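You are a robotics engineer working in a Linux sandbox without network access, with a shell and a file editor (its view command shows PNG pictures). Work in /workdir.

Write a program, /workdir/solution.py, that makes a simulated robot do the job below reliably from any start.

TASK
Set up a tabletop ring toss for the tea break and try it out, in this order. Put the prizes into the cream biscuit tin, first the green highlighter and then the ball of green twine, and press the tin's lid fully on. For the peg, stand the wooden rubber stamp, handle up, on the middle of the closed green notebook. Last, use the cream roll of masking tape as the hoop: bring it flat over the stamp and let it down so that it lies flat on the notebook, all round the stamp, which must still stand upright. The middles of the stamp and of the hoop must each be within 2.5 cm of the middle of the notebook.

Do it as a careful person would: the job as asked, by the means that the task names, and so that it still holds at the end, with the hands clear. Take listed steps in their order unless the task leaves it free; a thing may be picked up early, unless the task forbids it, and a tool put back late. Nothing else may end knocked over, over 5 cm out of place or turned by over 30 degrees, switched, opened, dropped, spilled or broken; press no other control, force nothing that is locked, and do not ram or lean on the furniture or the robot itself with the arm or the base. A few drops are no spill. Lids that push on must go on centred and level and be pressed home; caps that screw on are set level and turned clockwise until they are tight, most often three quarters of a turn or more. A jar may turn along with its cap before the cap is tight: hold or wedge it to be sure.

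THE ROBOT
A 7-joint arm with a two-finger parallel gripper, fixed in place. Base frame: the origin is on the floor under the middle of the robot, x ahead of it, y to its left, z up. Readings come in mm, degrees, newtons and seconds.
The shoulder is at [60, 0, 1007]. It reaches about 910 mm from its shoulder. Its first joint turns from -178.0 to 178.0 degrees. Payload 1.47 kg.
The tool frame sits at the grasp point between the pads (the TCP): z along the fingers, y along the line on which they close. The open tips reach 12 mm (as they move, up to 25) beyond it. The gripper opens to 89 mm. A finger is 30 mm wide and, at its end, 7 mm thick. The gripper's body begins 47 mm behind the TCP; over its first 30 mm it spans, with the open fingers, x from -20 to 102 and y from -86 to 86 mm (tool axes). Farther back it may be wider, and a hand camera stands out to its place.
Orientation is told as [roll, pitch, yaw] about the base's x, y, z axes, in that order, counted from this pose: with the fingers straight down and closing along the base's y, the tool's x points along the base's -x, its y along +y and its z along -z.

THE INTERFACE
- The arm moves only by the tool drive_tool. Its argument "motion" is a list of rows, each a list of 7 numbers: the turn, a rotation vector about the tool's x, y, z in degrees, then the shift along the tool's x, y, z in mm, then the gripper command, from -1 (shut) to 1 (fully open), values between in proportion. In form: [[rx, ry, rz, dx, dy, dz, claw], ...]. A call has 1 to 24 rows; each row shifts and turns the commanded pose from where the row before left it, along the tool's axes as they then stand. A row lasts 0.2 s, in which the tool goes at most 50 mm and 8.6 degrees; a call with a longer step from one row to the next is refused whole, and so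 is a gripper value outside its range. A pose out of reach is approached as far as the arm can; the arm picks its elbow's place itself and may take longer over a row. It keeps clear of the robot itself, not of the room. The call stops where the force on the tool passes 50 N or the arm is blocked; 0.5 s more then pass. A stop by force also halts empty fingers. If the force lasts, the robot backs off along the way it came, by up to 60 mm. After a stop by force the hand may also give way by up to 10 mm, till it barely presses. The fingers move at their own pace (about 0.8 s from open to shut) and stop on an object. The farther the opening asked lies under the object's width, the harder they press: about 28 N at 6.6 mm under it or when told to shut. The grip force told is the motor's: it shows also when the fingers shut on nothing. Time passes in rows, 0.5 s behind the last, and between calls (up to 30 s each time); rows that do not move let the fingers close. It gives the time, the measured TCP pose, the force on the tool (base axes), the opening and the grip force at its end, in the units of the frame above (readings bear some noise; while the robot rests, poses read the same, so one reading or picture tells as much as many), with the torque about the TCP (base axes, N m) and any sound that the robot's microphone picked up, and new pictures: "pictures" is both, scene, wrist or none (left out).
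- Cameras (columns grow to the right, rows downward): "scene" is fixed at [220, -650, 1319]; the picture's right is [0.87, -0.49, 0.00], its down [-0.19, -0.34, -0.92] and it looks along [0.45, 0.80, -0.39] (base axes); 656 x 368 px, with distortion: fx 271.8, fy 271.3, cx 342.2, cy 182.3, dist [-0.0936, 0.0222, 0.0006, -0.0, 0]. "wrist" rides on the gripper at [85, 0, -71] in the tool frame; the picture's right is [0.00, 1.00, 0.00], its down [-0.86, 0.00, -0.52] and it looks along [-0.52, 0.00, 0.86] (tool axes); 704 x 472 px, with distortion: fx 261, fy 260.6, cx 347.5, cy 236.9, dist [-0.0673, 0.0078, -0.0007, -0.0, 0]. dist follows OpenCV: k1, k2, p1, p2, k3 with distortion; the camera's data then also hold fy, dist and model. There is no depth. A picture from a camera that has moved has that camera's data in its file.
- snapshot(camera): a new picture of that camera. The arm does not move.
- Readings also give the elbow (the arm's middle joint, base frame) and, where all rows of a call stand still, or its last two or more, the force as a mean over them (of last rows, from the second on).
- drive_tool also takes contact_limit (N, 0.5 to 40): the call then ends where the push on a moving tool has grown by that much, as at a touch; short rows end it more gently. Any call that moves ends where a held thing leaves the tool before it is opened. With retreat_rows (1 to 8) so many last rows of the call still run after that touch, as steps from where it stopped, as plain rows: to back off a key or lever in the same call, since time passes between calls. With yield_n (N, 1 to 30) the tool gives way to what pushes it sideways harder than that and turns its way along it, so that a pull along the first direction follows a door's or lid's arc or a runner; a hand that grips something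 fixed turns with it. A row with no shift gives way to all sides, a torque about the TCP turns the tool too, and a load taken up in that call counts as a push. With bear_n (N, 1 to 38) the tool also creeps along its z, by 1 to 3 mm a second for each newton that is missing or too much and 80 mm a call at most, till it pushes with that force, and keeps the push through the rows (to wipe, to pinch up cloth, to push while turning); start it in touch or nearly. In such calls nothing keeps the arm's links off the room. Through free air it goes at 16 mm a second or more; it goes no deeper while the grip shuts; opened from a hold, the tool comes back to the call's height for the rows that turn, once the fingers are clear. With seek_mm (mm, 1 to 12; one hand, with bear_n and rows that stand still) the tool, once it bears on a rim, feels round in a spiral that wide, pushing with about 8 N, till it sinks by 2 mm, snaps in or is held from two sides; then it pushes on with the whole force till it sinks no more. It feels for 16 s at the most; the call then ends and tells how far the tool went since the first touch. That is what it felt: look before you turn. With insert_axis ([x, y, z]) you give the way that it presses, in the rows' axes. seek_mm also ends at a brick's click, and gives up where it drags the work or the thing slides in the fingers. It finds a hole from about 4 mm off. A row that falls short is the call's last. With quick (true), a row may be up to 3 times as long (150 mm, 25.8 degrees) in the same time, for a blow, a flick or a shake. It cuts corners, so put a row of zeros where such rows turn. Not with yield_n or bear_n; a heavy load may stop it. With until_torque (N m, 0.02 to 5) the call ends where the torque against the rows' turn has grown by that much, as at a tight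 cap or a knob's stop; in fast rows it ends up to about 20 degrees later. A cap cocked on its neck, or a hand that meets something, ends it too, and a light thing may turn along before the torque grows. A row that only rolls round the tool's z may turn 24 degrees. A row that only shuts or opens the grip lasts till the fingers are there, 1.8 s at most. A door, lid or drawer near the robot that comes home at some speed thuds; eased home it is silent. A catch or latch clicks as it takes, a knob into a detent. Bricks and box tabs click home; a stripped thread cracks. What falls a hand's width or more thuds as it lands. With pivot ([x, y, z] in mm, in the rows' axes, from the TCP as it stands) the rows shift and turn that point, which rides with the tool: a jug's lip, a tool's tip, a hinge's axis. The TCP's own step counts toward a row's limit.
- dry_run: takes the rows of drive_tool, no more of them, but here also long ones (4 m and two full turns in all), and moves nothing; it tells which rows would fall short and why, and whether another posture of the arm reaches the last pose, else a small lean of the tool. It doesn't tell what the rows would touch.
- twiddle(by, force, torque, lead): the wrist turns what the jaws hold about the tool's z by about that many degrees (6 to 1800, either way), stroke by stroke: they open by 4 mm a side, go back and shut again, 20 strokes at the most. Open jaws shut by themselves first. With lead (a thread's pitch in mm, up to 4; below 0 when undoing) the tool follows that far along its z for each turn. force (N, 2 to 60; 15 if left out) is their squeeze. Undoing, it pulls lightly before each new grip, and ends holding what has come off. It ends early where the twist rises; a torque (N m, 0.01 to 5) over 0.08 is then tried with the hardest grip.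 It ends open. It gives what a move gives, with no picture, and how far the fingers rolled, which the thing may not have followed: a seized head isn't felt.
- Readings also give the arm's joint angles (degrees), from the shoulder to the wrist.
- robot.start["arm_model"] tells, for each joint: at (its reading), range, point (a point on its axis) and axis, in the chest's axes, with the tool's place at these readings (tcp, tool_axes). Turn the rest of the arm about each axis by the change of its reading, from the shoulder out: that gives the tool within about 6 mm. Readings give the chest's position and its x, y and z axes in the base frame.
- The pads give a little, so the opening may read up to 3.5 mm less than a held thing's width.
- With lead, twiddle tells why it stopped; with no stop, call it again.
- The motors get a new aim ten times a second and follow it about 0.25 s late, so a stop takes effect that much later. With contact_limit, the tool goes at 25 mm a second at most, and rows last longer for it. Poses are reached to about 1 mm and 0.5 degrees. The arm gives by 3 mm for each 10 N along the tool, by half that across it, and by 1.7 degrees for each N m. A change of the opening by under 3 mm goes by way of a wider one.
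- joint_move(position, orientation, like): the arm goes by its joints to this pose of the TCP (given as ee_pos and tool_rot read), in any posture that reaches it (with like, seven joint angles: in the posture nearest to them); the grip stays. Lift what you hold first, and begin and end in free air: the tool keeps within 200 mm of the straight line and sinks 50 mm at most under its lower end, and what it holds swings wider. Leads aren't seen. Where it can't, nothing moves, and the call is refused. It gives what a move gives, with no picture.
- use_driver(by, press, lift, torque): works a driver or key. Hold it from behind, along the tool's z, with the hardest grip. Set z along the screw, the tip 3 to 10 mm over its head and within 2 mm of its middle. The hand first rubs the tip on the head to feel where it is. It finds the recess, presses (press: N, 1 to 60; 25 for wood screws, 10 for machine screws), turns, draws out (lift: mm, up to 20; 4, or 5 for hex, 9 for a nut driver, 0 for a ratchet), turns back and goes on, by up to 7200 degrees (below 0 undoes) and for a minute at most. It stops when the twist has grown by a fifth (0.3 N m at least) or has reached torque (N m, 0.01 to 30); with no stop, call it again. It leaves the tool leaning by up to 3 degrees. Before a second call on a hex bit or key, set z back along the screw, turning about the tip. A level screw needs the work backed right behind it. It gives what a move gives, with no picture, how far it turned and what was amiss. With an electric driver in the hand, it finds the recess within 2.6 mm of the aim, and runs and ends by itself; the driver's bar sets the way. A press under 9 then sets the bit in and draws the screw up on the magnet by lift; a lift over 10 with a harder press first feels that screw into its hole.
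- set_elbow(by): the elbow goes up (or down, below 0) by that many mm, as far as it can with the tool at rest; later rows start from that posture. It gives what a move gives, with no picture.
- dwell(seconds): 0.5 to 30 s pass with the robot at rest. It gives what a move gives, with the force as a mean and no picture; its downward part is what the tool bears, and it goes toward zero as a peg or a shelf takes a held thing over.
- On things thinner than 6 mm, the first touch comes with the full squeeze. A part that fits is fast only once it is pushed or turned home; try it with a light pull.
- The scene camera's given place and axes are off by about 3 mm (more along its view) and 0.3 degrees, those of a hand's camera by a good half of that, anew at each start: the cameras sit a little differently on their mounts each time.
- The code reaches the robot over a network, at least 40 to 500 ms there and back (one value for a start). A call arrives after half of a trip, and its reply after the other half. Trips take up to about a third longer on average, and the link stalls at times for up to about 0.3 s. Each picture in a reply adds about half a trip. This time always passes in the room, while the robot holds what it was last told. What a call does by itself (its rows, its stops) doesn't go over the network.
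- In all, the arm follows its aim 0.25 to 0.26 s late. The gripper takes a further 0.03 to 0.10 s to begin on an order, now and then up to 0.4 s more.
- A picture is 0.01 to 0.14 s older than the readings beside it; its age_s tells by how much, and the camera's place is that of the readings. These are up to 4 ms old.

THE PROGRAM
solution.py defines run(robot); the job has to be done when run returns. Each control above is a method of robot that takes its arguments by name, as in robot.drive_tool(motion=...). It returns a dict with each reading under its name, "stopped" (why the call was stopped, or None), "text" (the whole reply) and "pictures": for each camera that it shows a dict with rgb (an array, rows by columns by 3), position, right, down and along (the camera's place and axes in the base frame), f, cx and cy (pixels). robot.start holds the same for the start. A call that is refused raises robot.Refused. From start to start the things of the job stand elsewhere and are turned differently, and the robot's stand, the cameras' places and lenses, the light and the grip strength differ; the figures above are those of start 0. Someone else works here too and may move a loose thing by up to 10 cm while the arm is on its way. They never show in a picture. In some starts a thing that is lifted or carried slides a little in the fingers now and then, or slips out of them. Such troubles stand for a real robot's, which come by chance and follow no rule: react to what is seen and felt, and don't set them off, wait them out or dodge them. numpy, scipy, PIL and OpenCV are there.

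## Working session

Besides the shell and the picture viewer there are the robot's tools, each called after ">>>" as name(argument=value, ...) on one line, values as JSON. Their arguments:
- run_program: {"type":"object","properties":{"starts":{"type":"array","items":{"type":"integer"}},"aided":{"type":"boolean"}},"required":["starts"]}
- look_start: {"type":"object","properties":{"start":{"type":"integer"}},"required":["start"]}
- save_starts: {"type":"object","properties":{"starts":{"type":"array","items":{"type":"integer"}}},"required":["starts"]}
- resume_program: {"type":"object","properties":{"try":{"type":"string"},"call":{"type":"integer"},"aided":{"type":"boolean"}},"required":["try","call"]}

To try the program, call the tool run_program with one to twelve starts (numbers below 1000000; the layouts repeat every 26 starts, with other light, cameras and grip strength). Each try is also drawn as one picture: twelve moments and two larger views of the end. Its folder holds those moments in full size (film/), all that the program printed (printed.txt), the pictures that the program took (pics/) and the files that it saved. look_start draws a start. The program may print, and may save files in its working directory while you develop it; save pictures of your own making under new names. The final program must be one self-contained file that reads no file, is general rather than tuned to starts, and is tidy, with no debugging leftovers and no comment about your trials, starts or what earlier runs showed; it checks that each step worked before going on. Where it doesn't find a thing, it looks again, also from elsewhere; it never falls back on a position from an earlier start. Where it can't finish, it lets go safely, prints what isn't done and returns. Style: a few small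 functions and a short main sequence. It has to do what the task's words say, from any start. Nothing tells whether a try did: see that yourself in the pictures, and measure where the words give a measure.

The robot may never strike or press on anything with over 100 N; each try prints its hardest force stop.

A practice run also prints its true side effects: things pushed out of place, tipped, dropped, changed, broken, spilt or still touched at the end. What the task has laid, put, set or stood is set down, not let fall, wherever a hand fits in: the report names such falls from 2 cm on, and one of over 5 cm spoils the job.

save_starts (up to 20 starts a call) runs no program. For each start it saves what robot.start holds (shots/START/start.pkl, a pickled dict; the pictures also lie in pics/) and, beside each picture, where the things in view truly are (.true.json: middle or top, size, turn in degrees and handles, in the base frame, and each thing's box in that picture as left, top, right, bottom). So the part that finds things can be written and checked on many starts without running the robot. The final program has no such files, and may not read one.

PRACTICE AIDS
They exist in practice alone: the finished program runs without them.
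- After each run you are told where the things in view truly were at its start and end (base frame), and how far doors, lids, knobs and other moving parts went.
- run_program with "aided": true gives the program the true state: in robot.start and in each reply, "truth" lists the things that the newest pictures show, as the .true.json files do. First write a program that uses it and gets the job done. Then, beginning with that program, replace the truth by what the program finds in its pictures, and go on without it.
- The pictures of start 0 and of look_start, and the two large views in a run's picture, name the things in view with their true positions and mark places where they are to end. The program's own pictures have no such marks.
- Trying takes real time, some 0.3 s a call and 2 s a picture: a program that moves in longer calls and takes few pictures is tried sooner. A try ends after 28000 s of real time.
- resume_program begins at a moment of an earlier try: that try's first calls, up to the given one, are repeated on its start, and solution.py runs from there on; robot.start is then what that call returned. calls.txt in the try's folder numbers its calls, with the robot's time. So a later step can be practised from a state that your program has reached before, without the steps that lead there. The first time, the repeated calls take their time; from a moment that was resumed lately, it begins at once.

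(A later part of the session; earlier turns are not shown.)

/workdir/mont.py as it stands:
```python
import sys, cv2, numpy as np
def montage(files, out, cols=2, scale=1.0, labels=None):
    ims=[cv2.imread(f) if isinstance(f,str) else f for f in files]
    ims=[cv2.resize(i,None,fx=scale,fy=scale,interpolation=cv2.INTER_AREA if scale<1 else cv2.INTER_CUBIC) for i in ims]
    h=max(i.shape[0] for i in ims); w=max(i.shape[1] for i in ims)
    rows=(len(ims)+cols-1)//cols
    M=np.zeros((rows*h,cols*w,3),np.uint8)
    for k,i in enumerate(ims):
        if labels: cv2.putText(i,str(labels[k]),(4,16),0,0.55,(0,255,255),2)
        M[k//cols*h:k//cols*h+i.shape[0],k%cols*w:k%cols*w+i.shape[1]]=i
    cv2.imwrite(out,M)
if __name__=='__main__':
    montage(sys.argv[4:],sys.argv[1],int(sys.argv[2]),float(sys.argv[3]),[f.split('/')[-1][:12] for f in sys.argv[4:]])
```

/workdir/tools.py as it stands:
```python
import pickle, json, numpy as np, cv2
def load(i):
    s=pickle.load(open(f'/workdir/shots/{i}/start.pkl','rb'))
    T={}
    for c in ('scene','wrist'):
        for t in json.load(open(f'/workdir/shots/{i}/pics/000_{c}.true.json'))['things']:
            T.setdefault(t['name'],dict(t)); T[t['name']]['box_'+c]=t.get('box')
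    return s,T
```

View /workdir/v/a.png

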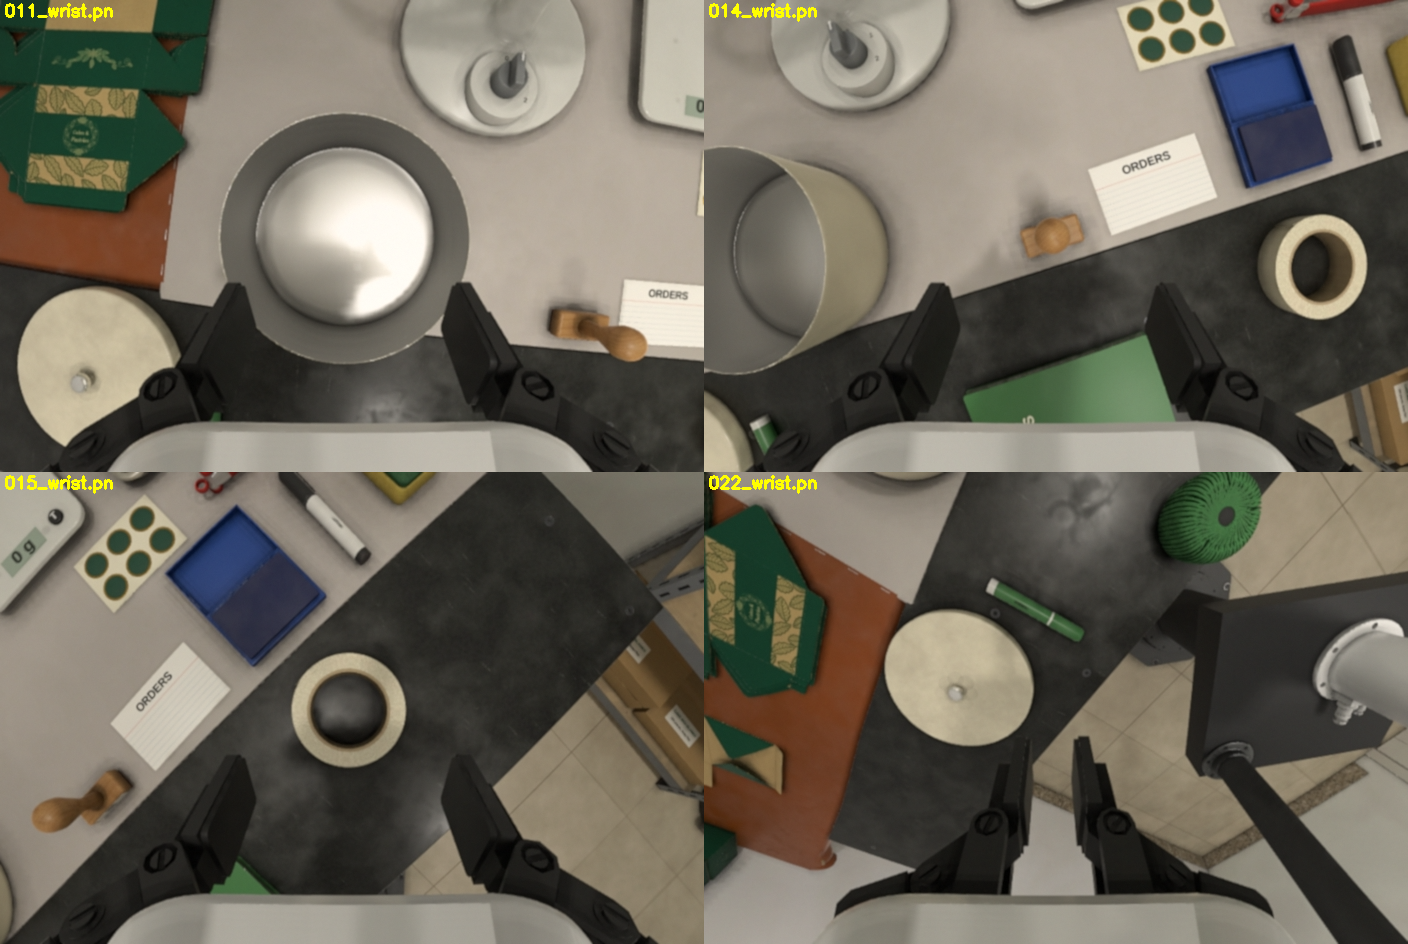

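View /workdir/v/b.png

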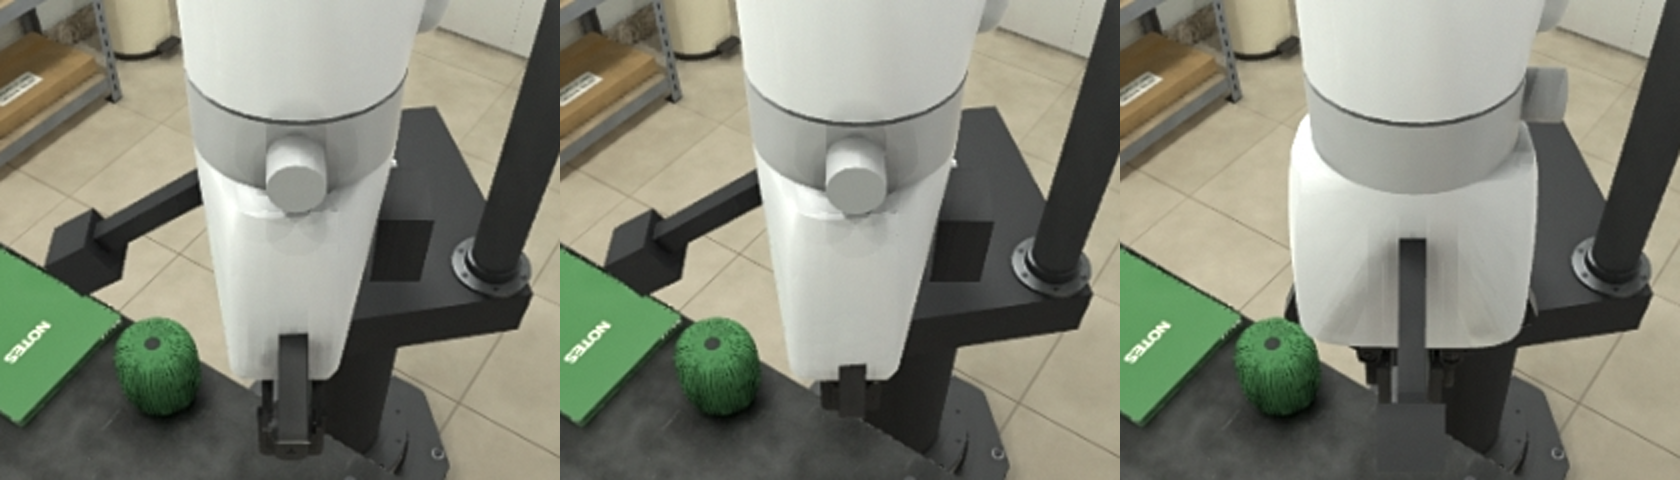

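View /workdir/runs/003_start13/film.png

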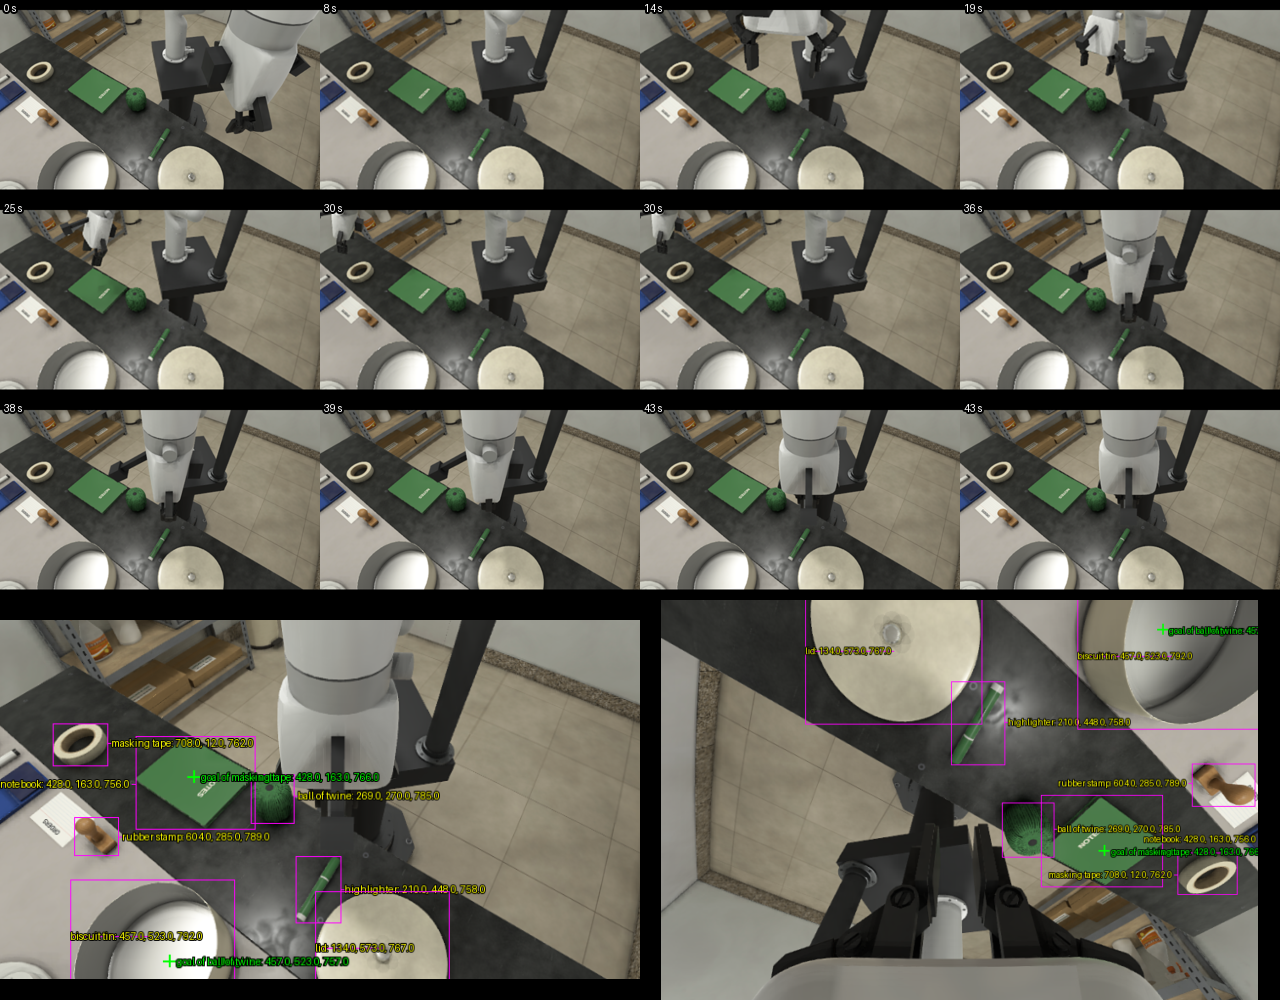

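```bash
cd /workdir; python3 - <<'E'
s=open('solution.py').read()
i=s.index('def run(robot)')
open('base.py','w').write(s[:i])
open('solution.py','w').write(s[:i]+'''
def run(robot):
    a=Arm(robot); log=[]
    def at(az,r,z): return np.array([60+r*np.cos(np.radians(az)),r*np.sin(np.radians(az)),z])
    a.jump(at(-5,450,1080),attitude(-5,31),[-5,-20,0,110,0,45,0])
    a.move(at(0,450,1080),attitude(0,31),pictures='wrist'); log.append(a.st)
    a.jump([450,100,1100],attitude(85,125),[-20,0,0,110,90,90,0]); a.move(a.p,a.R,pictures='wrist'); log.append(a.st)
    a.jump(at(-5,450,1080),attitude(-5,31),[-5,-20,0,110,0,45,0])
    a.move([680,-16,860],attitude(0,70),pictures='wrist'); log.append(a.st)
    a.move([650,-16,795],attitude(0,60),pictures='wrist'); log.append(a.st)
    a.move([650,-16,900],attitude(0,31),pictures='wrist'); log.append(a.st)
    a.move([400,400,950],attitude(50,31),pictures='wrist'); log.append(a.st)
    T={t['name']:t for st in log for t in st['truth']}
    c=np.array(T['lid']['centre']); print(c)
    a.move([c[0]-70,c[1]-80,820],attitude(50,60),pictures='wrist'); log.append(a.st)
    a.move([c[0],c[1],830],attitude(50,0),pictures='wrist'); log.append(a.st)
    pickle.dump(log,open('log.pkl','wb'))
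''')
E
```

```text
(no output)
```

>>> run_program(starts=[18], aided=true)

```text
start 18: the program crashed; ended at 5 s after 3 calls; force stops 0; side effects: none; picture: runs/004_start18/film.png
truly, at the start (base frame, mm): highlighter middle [410.0, 439.0, 758.0], turned -4.0 degrees; biscuit tin middle [619.0, 362.0, 792.0], turned 24.0 degrees; ball of twine middle [354.0, 355.0, 785.0], turned 110.0 degrees; rubber stamp middle [738.0, -16.0, 789.0], turned -90.0 degrees; notebook middle [388.0, 155.0, 756.0], turned 4.0 degrees; masking tape middle [429.0, -209.0, 762.0], turned 147.0 degrees; order card middle [600.0, -50.0, 750.0], turned -88.0 degrees; ink pad middle [599.0, -205.0, 757.0], turned -90.0 degrees
truly, at the end (base frame, mm): highlighter middle [410.0, 439.0, 758.0], turned -4.0 degrees; biscuit tin middle [619.0, 362.0, 792.0], turned 24.0 degrees; ball of twine middle [354.0, 355.0, 785.0], turned 110.0 degrees; rubber stamp middle [738.0, -16.0, 789.0], turned -90.0 degrees; notebook middle [388.0, 155.0, 756.0], turned 4.0 degrees; masking tape middle [429.0, -209.0, 762.0], turned 147.0 degrees; order card middle [600.0, -50.0, 750.0], turned -88.0 degrees; ink pad middle [599.0, -205.0, 757.0], turned -90.0 degrees; desk fan vanes middle [843.0, 210.0, 1015.0], turned to -0.0 degrees (shut 0.0, open 180.0); round sticker middle [746.0, -97.0, 751.0], turned -90.0 degrees; ink pad lid middle [671.0, -205.0, 752.0], turned to 180.0 degrees (shut 0.0, open 180.0); round sticker middle [746.0, -135.0, 751.0], turned -90.0 degrees; backing card of the stickers middle [765.0, -135.0, 750.0], turned -90.0 degrees; round sticker middle [784.0, -97.0, 751.0], turned -90.0 degrees; round sticker middle [746.0, -173.0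, 751.0], turned -90.0 degrees; round sticker middle [784.0, -135.0, 751.0], turned -90.0 degrees
truly, parts that move: ink pad lid turns from 0 (shut) to 180 (open) degrees: 180 at the start, 180 to 180 on the way, 180 at the end; desk fan vanes turns from 0 (shut) to 180 (open) degrees: -0 at the start, -0 to -0 on the way, -0 at the end
time_s: 3.7
ee_pos: [507.5, -39.0, 1079.9]
tool_rot: [0.3, 30.8, 175.2]
wrist_force: [0.1, 0.4, 0.6]
ft_torque: [0.02, 0.01, -0.04]
gripper_width: 88.6
finger_force: 0.0
joint angles: [21.1, -30.5, -22.3, 136.3, -19.5, 42.4, 14.4]
elbow: [-32.6, -57.0, 1284.6]
chest position: [-0.0, 0.1, 1007.2]
chest axes: [[1.0, 0.0, 0.0], [0.0, 1.0, 0.0], [0.0, 0.0, 1.0]]
move err [ 1.5 -1.9  1.3] [ 0.2 -0.1 -0.2] None [24.0, -29.9, -20.9, 136.1, -17.5, 41.7, 13.0] 4.6
Traceback (most recent call last):
  File "solution.py", line 32, in run
    a.jump([450,100,1100],attitude(85,125),[-20,0,0,110,90,90,0]); a.move(a.p,a.R,pictures='wrist'); log.append(a.st)
    ~~~~~~^^^^^^^^^^^^^^^^^^^^^^^^^^^^^^^^^^^^^^^^^^^^^^^^^^^^^^^
  File "solution.py", line 24, in jump
    s.st=s.r.joint_move(position=[float(v) for v in p],orientation=[float(v) for v in Rot.from_matrix(R@R0).as_euler('xyz',degrees=True)],like=like)
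         ~~~~~~~~~~~~~~^^^^^^^^^^^^^^^^^^^^^^^^^^^^^^^^^^^^^^^^^^^^^^^^^^^^^^^^^^^^^^^^^^^^^^^^^^^^^^^^^^^^^^^^^^^^^^^^^^^^^^^^^^^^^^^^^^^^^^^^^^^^^
Refused: it found no way there; nothing moved
```

```bash
cd /workdir; python3 - <<'E'
s=open('solution.py').read()
s=s.replace("a.jump([450,100,1100],attitude(85,125),[-20,0,0,110,90,90,0]); a.move(a.p,a.R,pictures='wrist'); log.append(a.st)\n    a.jump(at(-5,450,1080),attitude(-5,31),[-5,-20,0,110,0,45,0])",
"""a.move([600,0,1100],attitude(30,90),pictures='wrist'); log.append(a.st)
    for k in (130,-130):
        a.move([520,0,1150],attitude(40,90)); a.move([520,0,1150],attitude(55,90)@Rot.from_euler('z',k,degrees=True).as_matrix(),pictures='wrist'); log.append(a.st)
    a.move([520,0,1150],attitude(40,90)); a.move(at(0,450,1080),attitude(0,31))
    a.jump(at(-5,450,1080),attitude(-5,31),[-5,-20,0,110,0,45,0])""")
open('solution.py','w').write(s)
E
```

```text
(no output)
```

>>> run_program(starts=[18], aided=true)

```text
start 18: the program ran to its end; ended at 44 s after 16 calls; force stops 0; side effects: none; picture: runs/005_start18/film.png
truly, at the start (base frame, mm): highlighter middle [410.0, 439.0, 758.0], turned -4.0 degrees; biscuit tin middle [619.0, 362.0, 792.0], turned 24.0 degrees; ball of twine middle [354.0, 355.0, 785.0], turned 110.0 degrees; rubber stamp middle [738.0, -16.0, 789.0], turned -90.0 degrees; notebook middle [388.0, 155.0, 756.0], turned 4.0 degrees; masking tape middle [429.0, -209.0, 762.0], turned 147.0 degrees; order card middle [600.0, -50.0, 750.0], turned -88.0 degrees; ink pad middle [599.0, -205.0, 757.0], turned -90.0 degrees
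truly, at the end (base frame, mm): highlighter middle [410.0, 439.0, 758.0], turned -4.0 degrees; biscuit tin middle [619.0, 362.0, 792.0], turned 24.0 degrees; ball of twine middle [354.0, 355.0, 785.0], turned 110.0 degrees; rubber stamp middle [738.0, -16.0, 789.0], turned -90.0 degrees; notebook middle [388.0, 155.0, 756.0], turned 4.0 degrees; masking tape middle [429.0, -209.0, 762.0], turned 147.0 degrees; lid middle [450.0, 610.0, 767.0], turned -90.0 degrees; green box blank tuck flap middle [645.0, 670.0, 754.0], turned to 0.0 degrees (shut 90.0, open 0.0); top green box blank tuck flap middle [648.0, 663.0, 758.0], turned to -0.1 degrees (shut 90.0, open 0.0); green box blank tuck flap middle [648.0, 663.0, 757.0], turned to -0.1 degrees (shut 90.0, open 0.0); green box blank tuck flap middle [646.0, 671.0, 753.0], turned to 0.0 degrees (shut 90.0, open 0.0); top green box blank back wall middle [812.0, 666.0, 758.0], turned to -0.0 degrees (shut 90.0, open 0.0); beige box blank tuck flap middle [670.0, 973.0, 755.0], turned to 26.0 degrees (shut 90.0, open 0.0); beige box blank right dust flap middle [741.0, 929.0, 758.0], turned to 163.0 degrees (shut 90.0, open 0.0)
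truly, parts that move: ink pad lid turns from 0 (shut) to 180 (open) degrees: 180 at the start, 180 to 180 on the way, 180 at the end; desk fan vanes turns from 0 (shut) to 180 (open) degrees: -0 at the start, -0 to -0 on the way, -0 at the end; kitchen scale tare button slides from 0 (shut) to 2 (open) mm: -0 at the start, -0 to -0 on the way, -0 at the end; top green box blank tuck flap turns from 90 (shut) to 0 (open) degrees: -0.1 at the start, -0.1 to -0.1 on the way, -0.1 at the end; green box blank tuck flap turns from 90 (shut) to 0 (open) degrees: -0.1 at the start, -0.1 to -0.1 on the way, -0.1 at the end; top green box blank left dust flap turns from 90 (shut) to 0 (open) degrees: 0 at the start, 0 to 0 on the way, 0 at the end; green box blank left dust flap turns from 90 (shut) to 0 (open) degrees: 0 at the start, 0 to 0 on the way, 0 at the end; green box blank tuck flap turns from 90 (shut) to 0 (open) degrees: 0 at the start, 0 to 0 on the way, 0 at the end
time_s: 3.7
ee_pos: [508.5, -38.7, 1079.9]
tool_rot: [0.0, 31.1, 175.0]
wrist_force: [0.1, 0.4, 0.6]
ft_torque: [0.02, 0.01, -0.04]
gripper_width: 88.6
finger_force: 0.0
joint angles: [20.5, -30.3, -21.9, 136.5, -19.0, 41.9, 14.2]
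elbow: [-32.6, -55.0, 1284.6]
chest position: [-0.0, 0.1, 1007.2]
chest axes: [[1.0, 0.0, 0.0], [0.0, 1.0, 0.0], [0.0, 0.0, 1.0]]
move err [-0.1 -1.7  1.1] [-0.2 -0.   0.1] None [23.4, -30.0, -20.3, 136.3, -17.4, 41.9, 12.5] 4.7
move err [-0.5  1.3 -1.5] [ 0.1  0.2 -0.3] None [83.2, -63.8, -88.5, 145.6, -33.1, -25.9, -37.0] 7.3
move err [ 0.2  0.3 -1.1] [-0.2 -0.2  0.1] None [66.7, -83.0, -74.5, 151.5, -38.6, 1.3, -34.6] 9.4
move err [ 0.7 -1.8  1.4] [0.3 0.  0. ] None [65.8, -76.8, -67.8, 142.1, 20.3, 24.0, 46.1] 14.2
move err [-0.1  2.1 -0.2] [-0.  -0.2  0.1] None [66.8, -82.6, -74.3, 151.7, -38.1, 0.8, -34.8] 18.3
move err [-0.2 -1.5  1.1] [ 0.1 -0.  -0. ] None [78.1, -109.1, -70.0, 139.4, -48.8, 33.5, -164.1] 22.3
move err [-0.7  1.  -1.5] [ 0.   0.1 -0. ] None [64.4, -78.7, -66.8, 154.1, -0.4, -0.8, -63.9] 26.4
move err [1.5 0.1 0.7] [-0.3  0.  -0.2] None [5.0, -27.8, -4.3, 136.6, -4.0, 40.2, 3.0] 28.9
time_s: 30.1
ee_pos: [508.6, -39.1, 1079.5]
tool_rot: [0.1, 31.2, 175.0]
wrist_force: [0.4, 0.4, -0.2]
ft_torque: [-0.01, 0.02, -0.05]
gripper_width: 88.6
finger_force: 0.1
joint angles: [20.0, -30.3, -21.5, 136.6, -18.8, 41.7, 14.0]
elbow: [-33.4, -52.1, 1282.7]
chest position: [-0.0, 0.1, 1007.2]
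chest axes: [[1.0, 0.0, 0.0], [0.0, 1.0, 0.0], [0.0, 0.0, 1.0]]
move err [-1.7 -0.2 -0.1] [ 0.2  0.2 -0. ] None [-21.8, 42.2, 22.4, 130.8, 0.8, -60.0, -15.8] 32.4
move err [ 0.3 -0.2 -0.5] [-0.3 -0.1  0.1] None [-20.3, 44.7, 20.3, 133.3, 2.9, -55.9, -16.9] 33.5
move err [-0.7  2.   0.8] [ 0.3 -0.   0.1] None [12.0, 12.9, -12.4, 126.3, 15.0, 10.4, -13.3] 35.8
move err [ 2.7 -2.5 -0.1] [-0.1 -0.1  0.1] None [35.8, -4.2, 13.6, 137.8, 4.5, 15.3, -4.5] 39.4
[450. 610. 767.]
move err [ 1.  -0.7  1.3] [-0.1  0.5 -0.2] None [108.7, 57.5, -56.5, 129.3, -11.9, -46.1, 56.1] 41.5
move err [-2.2 -0.6 -1.8] [ 0.  -0.4  0.2] None [53.3, 73.7, 20.7, 24.5, -20.4, 83.0, 11.6] 44.4
```

```bash
cd /workdir; python3 mont.py v/a.png 2 1 $(ls runs/005_start18/pics/*wrist.png | sed -n '3,8p;10,11p')
```

```text
(no output)
```

View /workdir/v/a.png

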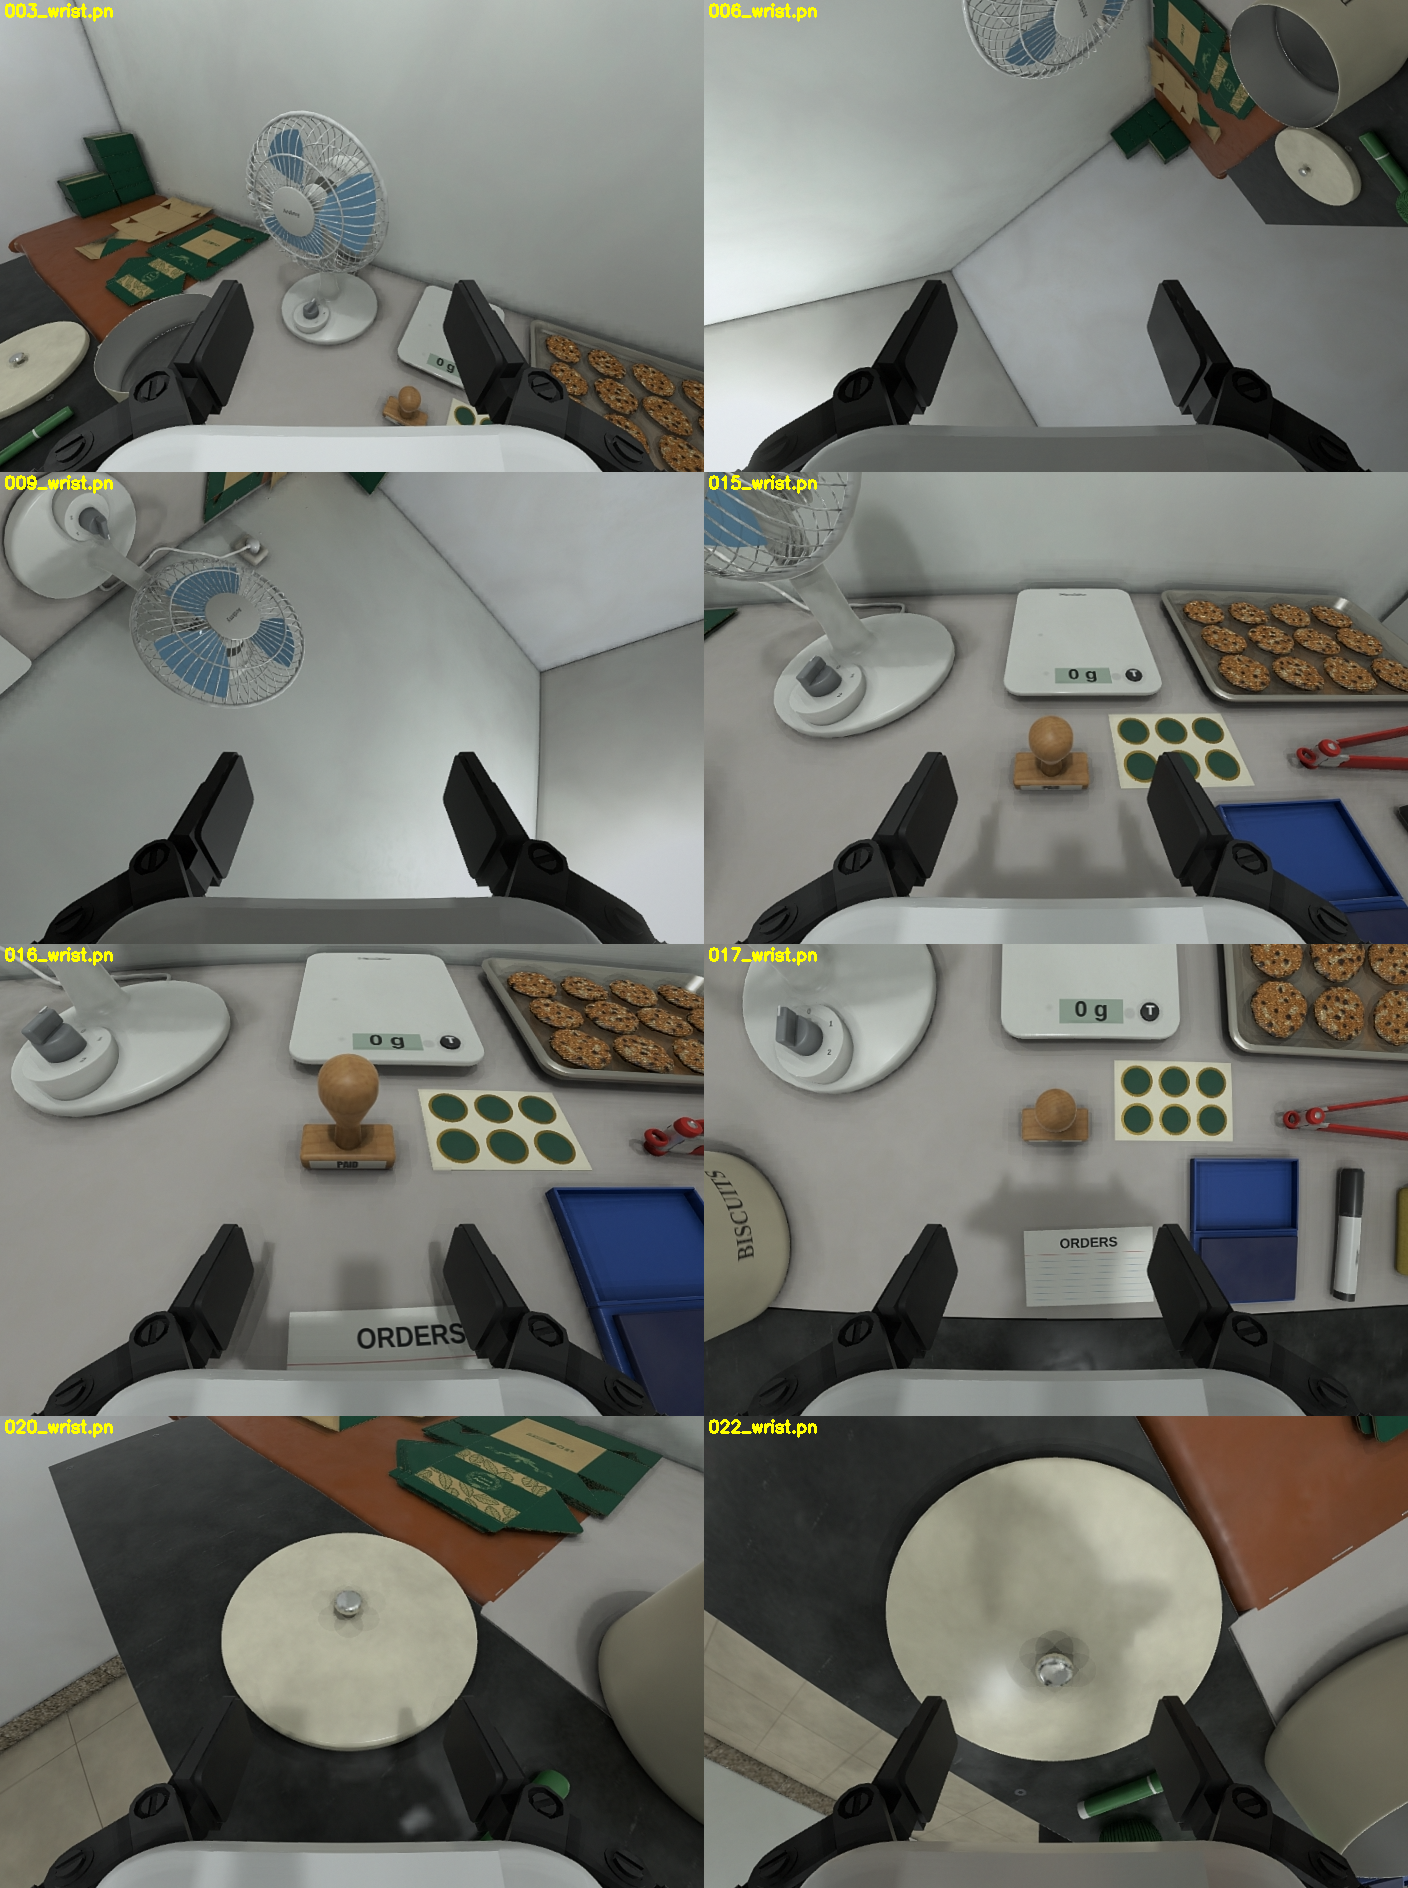

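```bash
cd /workdir; cat >> tools.py <<'E'
def project(c,P):
    d=np.asarray(P,float)-c['position']; z=d@c['along']; x=d@c['right']/z; y=d@c['down']/z
    k1,k2,p1,p2,k3=c['dist']; r=x*x+y*y; g=1+r*(k1+r*(k2+r*k3))
    return np.stack([c['cx']+c['f']*(x*g+2*p1*x*y+p2*(r+2*x*x)),c['cy']+c['fy']*(y*g+p1*(r+2*y*y)+2*p2*x*y)],-1)
def circle(c,r,n=90):
    a=np.linspace(0,2*np.pi,n,endpoint=False); return np.array(c)+r*np.stack([np.cos(a),np.sin(a),0*a],-1)
def zoom(c,P,half,curves,size=560):
    u=project(c,P); k=size/(2*half); M=np.array([[k,0,size/2-k*u[0]],[0,k,size/2-k*u[1]]])
    im=cv2.warpAffine(c['rgb'][...,::-1].copy(),M,(size,size),flags=cv2.INTER_CUBIC)
    for cu in curves:
        q=project(c,cu)*k+M[:,2]
        for p in q: cv2.circle(im,(int(p[0]*16),int(p[1]*16)),12,(0,0,255),-1,cv2.LINE_AA,4)
    return im
E
python3 -c "
from tools import *; from mont import *
L=pickle.load(open('runs/005_start18/log.pkl','rb')); W=[l['pictures']['wrist'] for l in L]
x,y=738,-16
prof=[(22,7),(30,6.5),(36,7),(44,10),(52,13.5),(58,15),(63,15.5),(68,14.5),(73,11),(77,5)]
def rect(z): return np.array([[x+a,y+b,z] for a in (-16,16) for b in np.linspace(-31,31,12)]+[[x+a,y+b,z] for b in (-31,31) for a in np.linspace(-16,16,6)])
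cur=[circle([x,y,750+h],r,24) for h,r in prof]+[rect(750),rect(770)]
ims=[zoom(W[i],[x,y,789],75,cur) for i in (4,5,6)]
x,y=450,610
cur=[circle([x,y,750],101),circle([x,y,764],101),circle([x,y,784],9,20)]
ims+=[zoom(W[i],[x,y,765],180,cur) for i in (8,9)]+[zoom(W[8],[x,y,775],35,cur+[circle([x,y,766],5,12)])]
montage(ims,'v/a.png',3)
"
```

```text
(no output)
```

View /workdir/v/a.png

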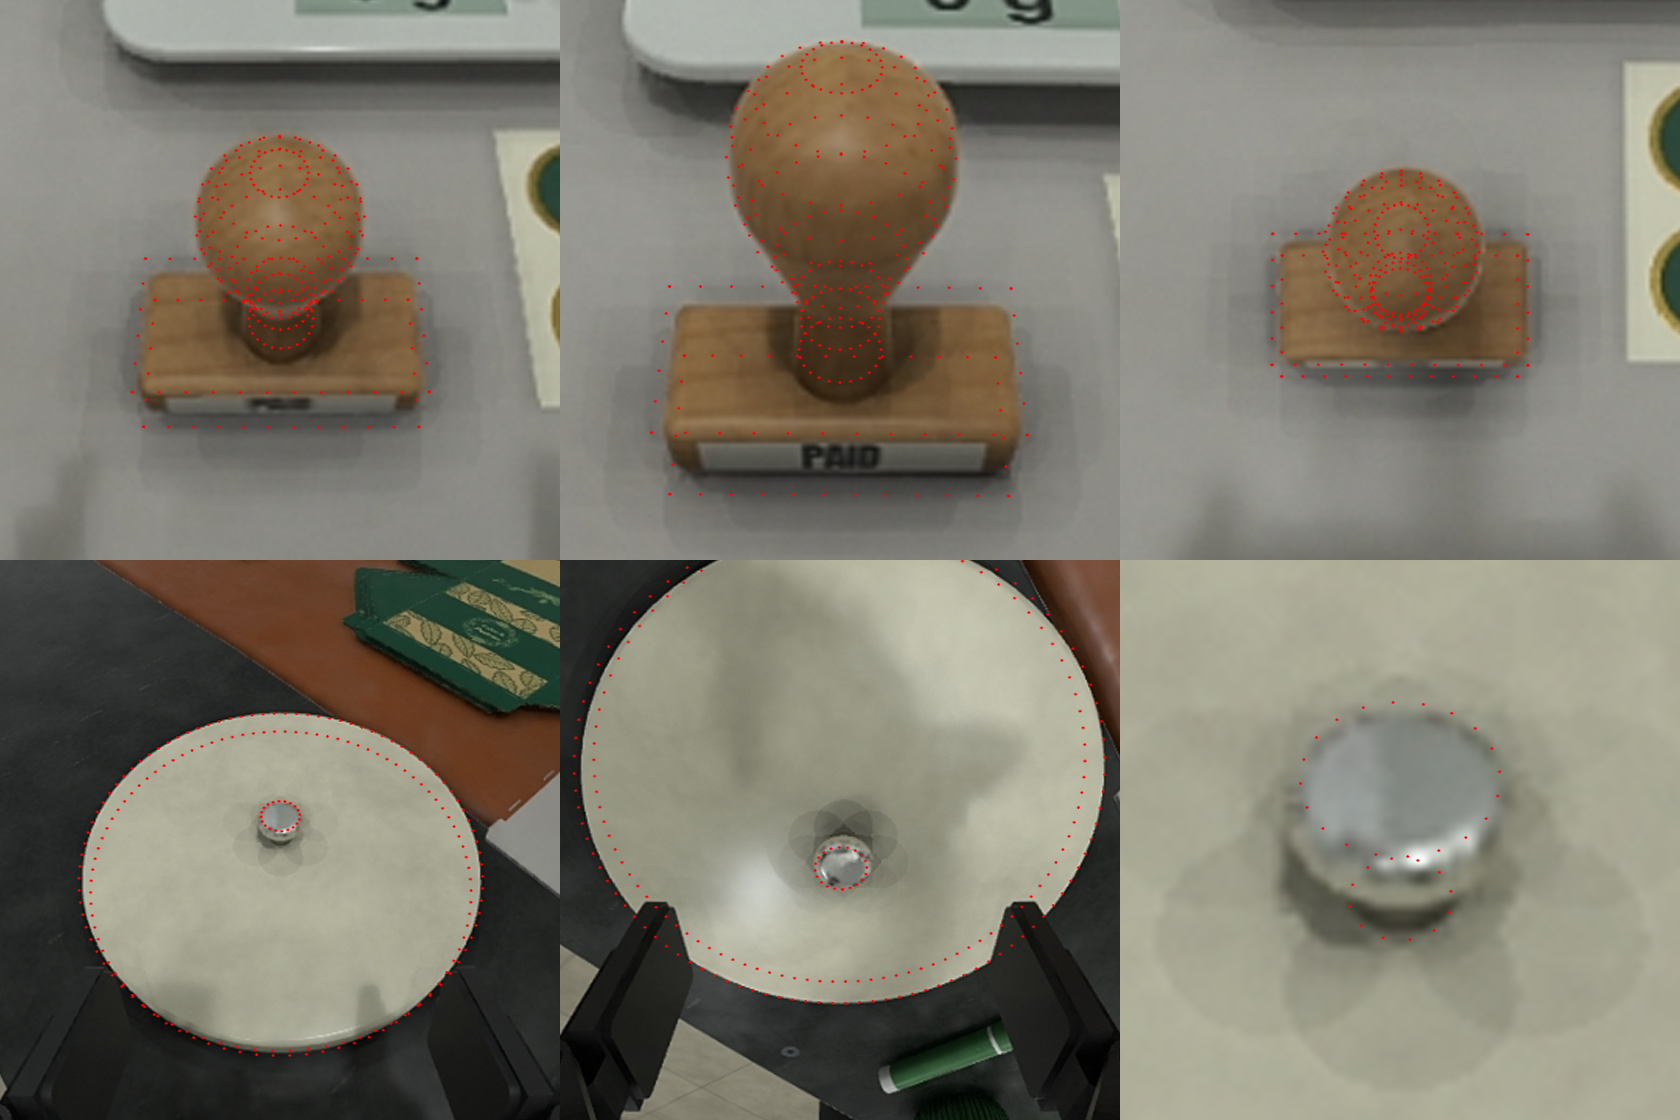

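```bash
cd /workdir; cat > aided.py <<'E'
import itertools, pickle
import numpy as np
from scipy.spatial.transform import Rotation as Rot

TABLE = 750.0
UP = np.array([0.0, 0.0, 1.0])
SHOULDER = np.array([60.0, 0.0, 1007.0])
TOOL_ZERO = np.diag([-1.0, 1.0, -1.0])
CAMERA = np.array([85.0, 0.0, -71.0])
LOG = []

def level(deg):
    return np.array([np.cos(np.radians(deg)), np.sin(np.radians(deg)), 0.0])
def bearing(p):
    return np.degrees(np.arctan2(p[1] - SHOULDER[1], p[0] - SHOULDER[0]))
def wrap(a, period=360.0):
    return (a + period / 2) % period - period / 2
def at_height(p, z):
    return np.array([p[0], p[1], z])
def attitude(heading, lean):
    c, s = np.cos(np.radians(lean)), np.sin(np.radians(lean))
    x, z = level(heading) * c + UP * s, level(heading) * s - UP * c
    return np.column_stack([x, np.cross(z, x), z])
def tip_reach(width):
    return np.sqrt(55.0**2 - (width / 2 - 9) ** 2) - 30.0

class Arm:
    def __init__(s, robot):
        s.robot, s.state, s.opening = robot, robot.start, 89.0
    @property
    def p(s): return np.array(s.state['ee_pos'])
    @property
    def R(s): return Rot.from_euler('xyz', s.state['tool_rot'], degrees=True).as_matrix() @ TOOL_ZERO
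    @property
    def width(s): return s.state['gripper_width']
    def drive(s, rows, **kw):
        claw = float(np.clip(s.opening / 44.5 - 1, -1, 1))
        s.state = s.robot.drive_tool(motion=[[*map(float, r), claw] for r in rows], **kw)
        st = s.state
        extra = [l for l in st['text'].split('\n') if l.split(':')[0] not in ('time_s','ee_pos','tool_rot','wrist_force','ft_torque','gripper_width','finger_force','joint angles','elbow','chest position','chest axes',"joints allow a turn about the tool's z of",'truth')]
        print(f"  t{st['time_s']} n{len(rows)} p{st['ee_pos']} F{st['wrist_force']} w{st['gripper_width']} f{st['finger_force']} q{np.round(st['joint angles']).astype(int)}", kw, st['stopped'] or '', extra or '')
    def rows(s, path, step):
        p0, R0, rows = s.p, s.R, []
        for p, R in path:
            turn = Rot.from_matrix(R0.T @ R).as_rotvec()
            n = int(max(1, np.ceil(np.linalg.norm(p - p0) / step), np.ceil(np.degrees(np.linalg.norm(turn)) / 8)))
            for k in range(n):
                axes = R0 @ Rot.from_rotvec(turn * k / n).as_matrix()
                rows.append([*np.degrees(turn / n), *(axes.T @ (p - p0) / n)])
            p0, R0 = p, R
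        return rows
    def follow(s, path, step=45.0, **kw):
        rows = s.rows(path, step)
        for k in range(0, len(rows), 24):
            s.drive(rows[k:k + 24], **kw)
            if s.state['stopped']: return False
        return True
    def move(s, p, R=None, step=45.0, **kw):
        return s.follow([(np.asarray(p, float), s.R if R is None else R)], step, **kw)
    def settle(s, p, R):
        for _ in range(3):
            if np.linalg.norm(s.p - p) < 0.7: break
            s.move(p, R)
    def grip(s, opening):
        s.opening = opening; s.drive([[0] * 6])
    def travel(s, p, R, z=None):
        z = max(s.p[2], p[2]) if z is None else z
        s.follow([(at_height(s.p, max(z,s.p[2])), s.R), (at_height(p, max(z,p[2])), R), (p, R)])
    def picture(s, tag):
        st = s.robot.snapshot(camera='wrist')
        LOG.append((tag, dict(s.state, pictures=st['pictures'], truth=st.get('truth'))))
        for t in st['truth']:
            if t['name'] in NAMES:
                n = NAMES[t['name']]; c = np.array(t['centre']); old = T.get(n)
                if old is None or np.linalg.norm(c - old['c']) > 1.5 or t['tilt'] != old['tilt']:
                    print('   truth', tag, n, t['centre'], t['yaw'], t['tilt'], 'in hand', (s.R.T @ (c - s.p)).round(1) if np.linalg.norm(c-s.p)<90 else '')
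                T[n] = dict(c=c, yaw=t['yaw'], tilt=t['tilt'])
NAMES = {'highlighter':'pen','ball of twine':'twine','biscuit tin':'tin','lid':'lid','rubber stamp':'stamp','notebook':'book','masking tape':'tape'}
T = {}

def block(x, y, z, gap=8.0):
    axes = [np.linspace(a, b, int(abs(b - a) / gap) + 2) for a, b in (x, y, z)]
    return np.stack(np.meshgrid(*axes), -1).reshape(-1, 3)
def hand_points(width):
    y, z = width / 2, tip_reach(width)
    finger = np.vstack([block((-15, 15), (y, y + 7), (z - 20, z), 5), block((-15, 15), (y, y + 13), (z - 38, z - 20), 5),
                        block((-12, 12), (y + 5, y + 24), (z - 50, z - 38)), block((-12, 12), (y + 10, y + 36), (z - 70, z - 50)),
                        block((-8, 8), (35, y + 41), (z - 90, z - 65))])
    return np.vstack([finger, finger * [1, -1, 1], block((-20, 20), (-50, 50), (-80, -47), 12), block((-40, 40), (-52, 52), (-280, -80), 20),
                      block((-65, -30), (-25, 25), (-135, -85), 15), block((70, 104), (-17, 17), (-95, -58), 12)])
SOLIDS = {'twine': [(0, 36.5, 70, 15)], 'tin': [(97.5, 1.5, 85, 0)], 'lid': [(0, 101, 16, 0), (0, 10, 34, 0)],
          'stamp': [(0, 16, 78, 16), (0, 33, 20, 0)], 'tape': [(47, 9, 25, 0)]}
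HALF = {'twine':35,'tin':42.5,'lid':17,'stamp':39,'tape':12.5}
def clearance(P, skip):
    best = 100.0
    for n, solids in SOLIDS.items():
        if n in skip or n not in T: continue
        c = T[n]['c']
        for ring, radius, top, corner in solids:
            dr = np.abs(np.hypot(*(P - c)[:, :2].T) - ring) - radius + corner
            dz = P[:, 2] - (c[2] - HALF[n] + top) + corner
            best = min(best, (np.hypot(np.maximum(dr, 0), np.maximum(dz, 0)) + np.minimum(np.maximum(dr, dz), 0) - corner).min())
    return best
def strain(p, R):
    d = p - 247 * R[:, 2] - SHOULDER; along = d @ R[:, 2]
    wrist = np.hypot(along, np.sqrt(max(d @ d - along**2, 0)) - 76)
    heading = np.degrees(np.arctan2(R[0, 1], -R[1, 1]))
    return max(0, wrist - 600) + max(0, 230 - wrist) / 2 + max(0, abs(wrap(heading - bearing(p))) - 100)
def choose(options, width, skip):
    pts = hand_points(width)
    def cost(o):
        p, R, extra = o[:3]
        return extra + strain(p, R) + 3 * max(0, 12 - clearance(pts @ R.T + p, skip))
    o = min(options, key=cost)
    print(' chose', o[0].round(), o[3:], 'cost', round(cost(o), 1), 'clear', round(clearance(pts @ o[1].T + o[0], skip), 1))
    return o
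def pinch(point, heading, lean, width, floor):
    """TCP pose whose pads cover point, with their lowest corner at the height floor."""
    R = attitude(heading, lean); s, c = np.sin(np.radians(lean)), np.cos(np.radians(lean))
    depth = (point[2] - floor - 15 * s) / c
    return point + R[:, 2] * (depth - tip_reach(width)), R

def look(arm, n, height=260):
    c = T[n]['c']; h = bearing(c); r = np.hypot(*(c - SHOULDER)[:2])
    lean = np.interp(r, [320, 520, 700, 850], [10, 31, 31, 45]); R = attitude(h, lean)
    eye = at_height(c, TABLE + height) - level(h) * np.interp(r, [320, 520, 700, 850], [-60, 20, 50, 90])
    arm.travel(eye - R @ CAMERA, R, 900); arm.picture('look_' + n)

def take(arm, n, p, R, opening):
    arm.opening = opening
    above = p + UP * 70
    arm.travel(above, R, 900); arm.picture('above_' + n)
    arm.move(p + UP * 15, R, 25); arm.settle(p + UP * 15, R)
    arm.move(p, R, 4, contact_limit=6); arm.picture('at_' + n)
    arm.grip(0); arm.picture('shut_' + n)
    arm.move(arm.p + UP * 30, None, 15); arm.picture('lifted_' + n)

def lower(arm, p, R, n, opening):
    arm.move(p + UP * 12, R, 20, contact_limit=8); arm.settle(p + UP * 12, R); arm.picture('low_' + n)
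    arm.move(p - UP * 6, R, 1.5, contact_limit=2.5); arm.picture('down_' + n)
    if opening:
        arm.grip(opening); arm.move(at_height(arm.p, 900), None, 25); arm.picture('left_' + n)

def do_pen(arm):
    look(arm, 'pen'); c, yaw = T['pen']['c'], T['pen']['yaw']
    p, R, _, h, lean, shift = choose([(*pinch(c + level(yaw + f) * s, yaw + f, l, 17, TABLE + 2), abs(s) / 3 + abs(l - 20) / 4, yaw + f, l, s)
                     for f in (0, 180) for l in (10, 20, 30) for s in (-30, -15, 0, 15, 30)], 34, ['pen'])
    take(arm, 'pen', p, R, 34)
    off = R.T @ (c - p); tin = T['tin']['c']; opts = []
    for dh in range(-60, 61, 30):
        for side in (-40, 40):
            for ahead in (0,15):
                R = attitude(bearing(tin) + dh, lean)
                opts.append((at_height(tin, TABLE + 9.5) + R[:, 1] * side + level(bearing(tin)+dh)*ahead - R @ off, R, abs(dh) / 20+ahead/10, dh, side, ahead))
    p, R, *_ = choose(opts, 28, ['pen'])
    arm.travel(at_height(p, 900), R, 900); arm.picture('over_pen'); lower(arm, p, R, 'pen', 28)

def do_twine(arm):
    look(arm, 'twine'); c = T['twine']['c']
    opts = []
    for dh in range(-90, 91, 15):
        for l in (5, 15, 25):
            R = attitude(bearing(c) + dh, l); opts.append((at_height(c, TABLE + 40) - R[:, 2] * 3, R, abs(dh) / 20 + abs(l - 15) / 4, dh, l))
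    p, R, _, dh, lean = choose(opts, 89, ['twine'])
    take(arm, 'twine', p, R, 89)
    off = R.T @ (c - p); tin = T['tin']['c']; u = level(T['pen']['yaw'] + 90); u *= -np.sign(u @ (T['pen']['c'] - tin))
    spot = at_height(tin, TABLE + 36) + u * 22
    p, R, *_ = choose([(spot - attitude(bearing(tin) + dh, lean) @ off, attitude(bearing(tin) + dh, lean), abs(dh) / 20, dh) for dh in range(-90, 91, 15)], 84, ['twine'])
    arm.travel(at_height(p, 910), R, 910); arm.picture('over_twine'); lower(arm, p, R, 'twine', 84)

def do_lid(arm):
    look(arm, 'tin',300); look(arm, 'lid'); c = T['lid']['c']; lean = 18
    p, R = pinch(at_height(c, TABLE + 28), bearing(c), lean, 20, TABLE + 19)
    take(arm, 'lid', p, R, 44)
    off = R.T @ (at_height(c, TABLE) - p); tin = T['tin']['c']; R = attitude(bearing(tin), lean)
    p = at_height(tin, TABLE + 85) - R @ off
    arm.travel(p + UP * 30, R, p[2] + 30); arm.picture('over_lid')
    p = at_height(T['tin']['c'], TABLE + 85) - (at_height(T['lid']['c'], T['lid']['c'][2] - 17) - arm.p)
    lower(arm, p, R, 'lid', 0)
    for k in range(3):
        arm.move(arm.p - UP * 20, None, 1.5, contact_limit=12); arm.picture('press_lid')
    arm.grip(44); arm.move(at_height(arm.p, 930), None, 25); arm.picture('left_lid')

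def do_stamp(arm):
    look(arm, 'stamp', 230); c = T['stamp']['c']; knob = at_height(c, TABLE + 62); opts = []
    for dh in (-30, -15, 0, 15, 30):
        for l in (30, 40, 50):
            R = attitude(bearing(c) + dh, l); opts.append((knob - R[:, 2] * 8, R, abs(dh) / 10 + abs(l - 30) / 5, dh, l))
    p, R, _, dh, lean = choose(opts, 55, ['stamp'])
    take(arm, 'stamp', p, R, 55)
    off = R.T @ (c - p); turn = T['stamp']['yaw'] - bearing(c) - dh; book = T['book']['c']; opts = []
    for dh in range(-90, 91, 15):
        R = attitude(bearing(book) + dh, lean); yaw = bearing(book) + dh + turn
        hoop = min(strain(at_height(book, 800), attitude(yaw + f, 40)) + abs(wrap(yaw + f - bearing(book))) / 20 for f in (0, 180))
        opts.append((at_height(book, TABLE + 13 + 39) - R @ off, R, abs(dh) / 20 + hoop, dh))
    p, R, *_ = choose(opts, 55, ['stamp'])
    arm.travel(at_height(p, 900), R, 900); arm.picture('over_stamp'); lower(arm, p, R, 'stamp', 55)

def do_tape(arm):
    look(arm, 'tape'); c = T['tape']['c']; lean = 40; opts = []
    for dh in range(-60, 61, 15):
        for side in (-1, 1):
            h = bearing(c) + dh; opts.append((*pinch(at_height(c, TABLE + 20) + attitude(h, 0)[:, 1] * side * 45.5, h, lean, 21, TABLE + 3), abs(dh) / 10, dh, side))
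    p, R, _, dh, side = choose(opts, 44, ['tape'])
    take(arm, 'tape', p, R, 44)
    off = arm.R.T @ (T['tape']['c'] - arm.p); st = T['stamp']['c']; opts = []
    for f in (0, 180):
        R = attitude(T['stamp']['yaw'] + f, lean); opts.append((at_height(st, TABLE + 13 + 12.5) - R @ off, R, 0, f))
    p, R, *_ = choose(opts, 30, ['tape'])
    arm.travel(p + UP * 100, R, 900); arm.settle(p + UP * 100, R); arm.picture('over_tape')
    p = at_height(T['stamp']['c'], TABLE + 25.5) - (T['tape']['c'] - arm.p)
    arm.move(p + UP * 35, R, 10, contact_limit=3); arm.picture('mid_tape')
    lower(arm, p, R, 'tape', 30)

def run(robot):
    arm = Arm(robot)
    try:
        az = bearing(arm.p); R = attitude(az, 31); p = at_height(SHOULDER + level(az) * 420, 1170)
        arm.state = robot.joint_move(position=p.tolist(), orientation=Rot.from_matrix(R @ TOOL_ZERO).as_euler('xyz', degrees=True).tolist(), like=[az, -30, 0, 120, 0, 55, 0])
        for az in sorted((-15, 20, 55), reverse=bool(az > 20)):
            arm.move(at_height(SHOULDER + level(az) * 420, 1170), attitude(az, 31)); arm.picture('survey')
        for f in (do_pen, do_twine, do_lid, do_stamp, do_tape):
            print(f.__name__); f(arm)
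        look(arm, 'book')
    finally:
        pickle.dump(LOG, open('log.pkl', 'wb'))
E
cp aided.py solution.py
```

```text
(no output)
```

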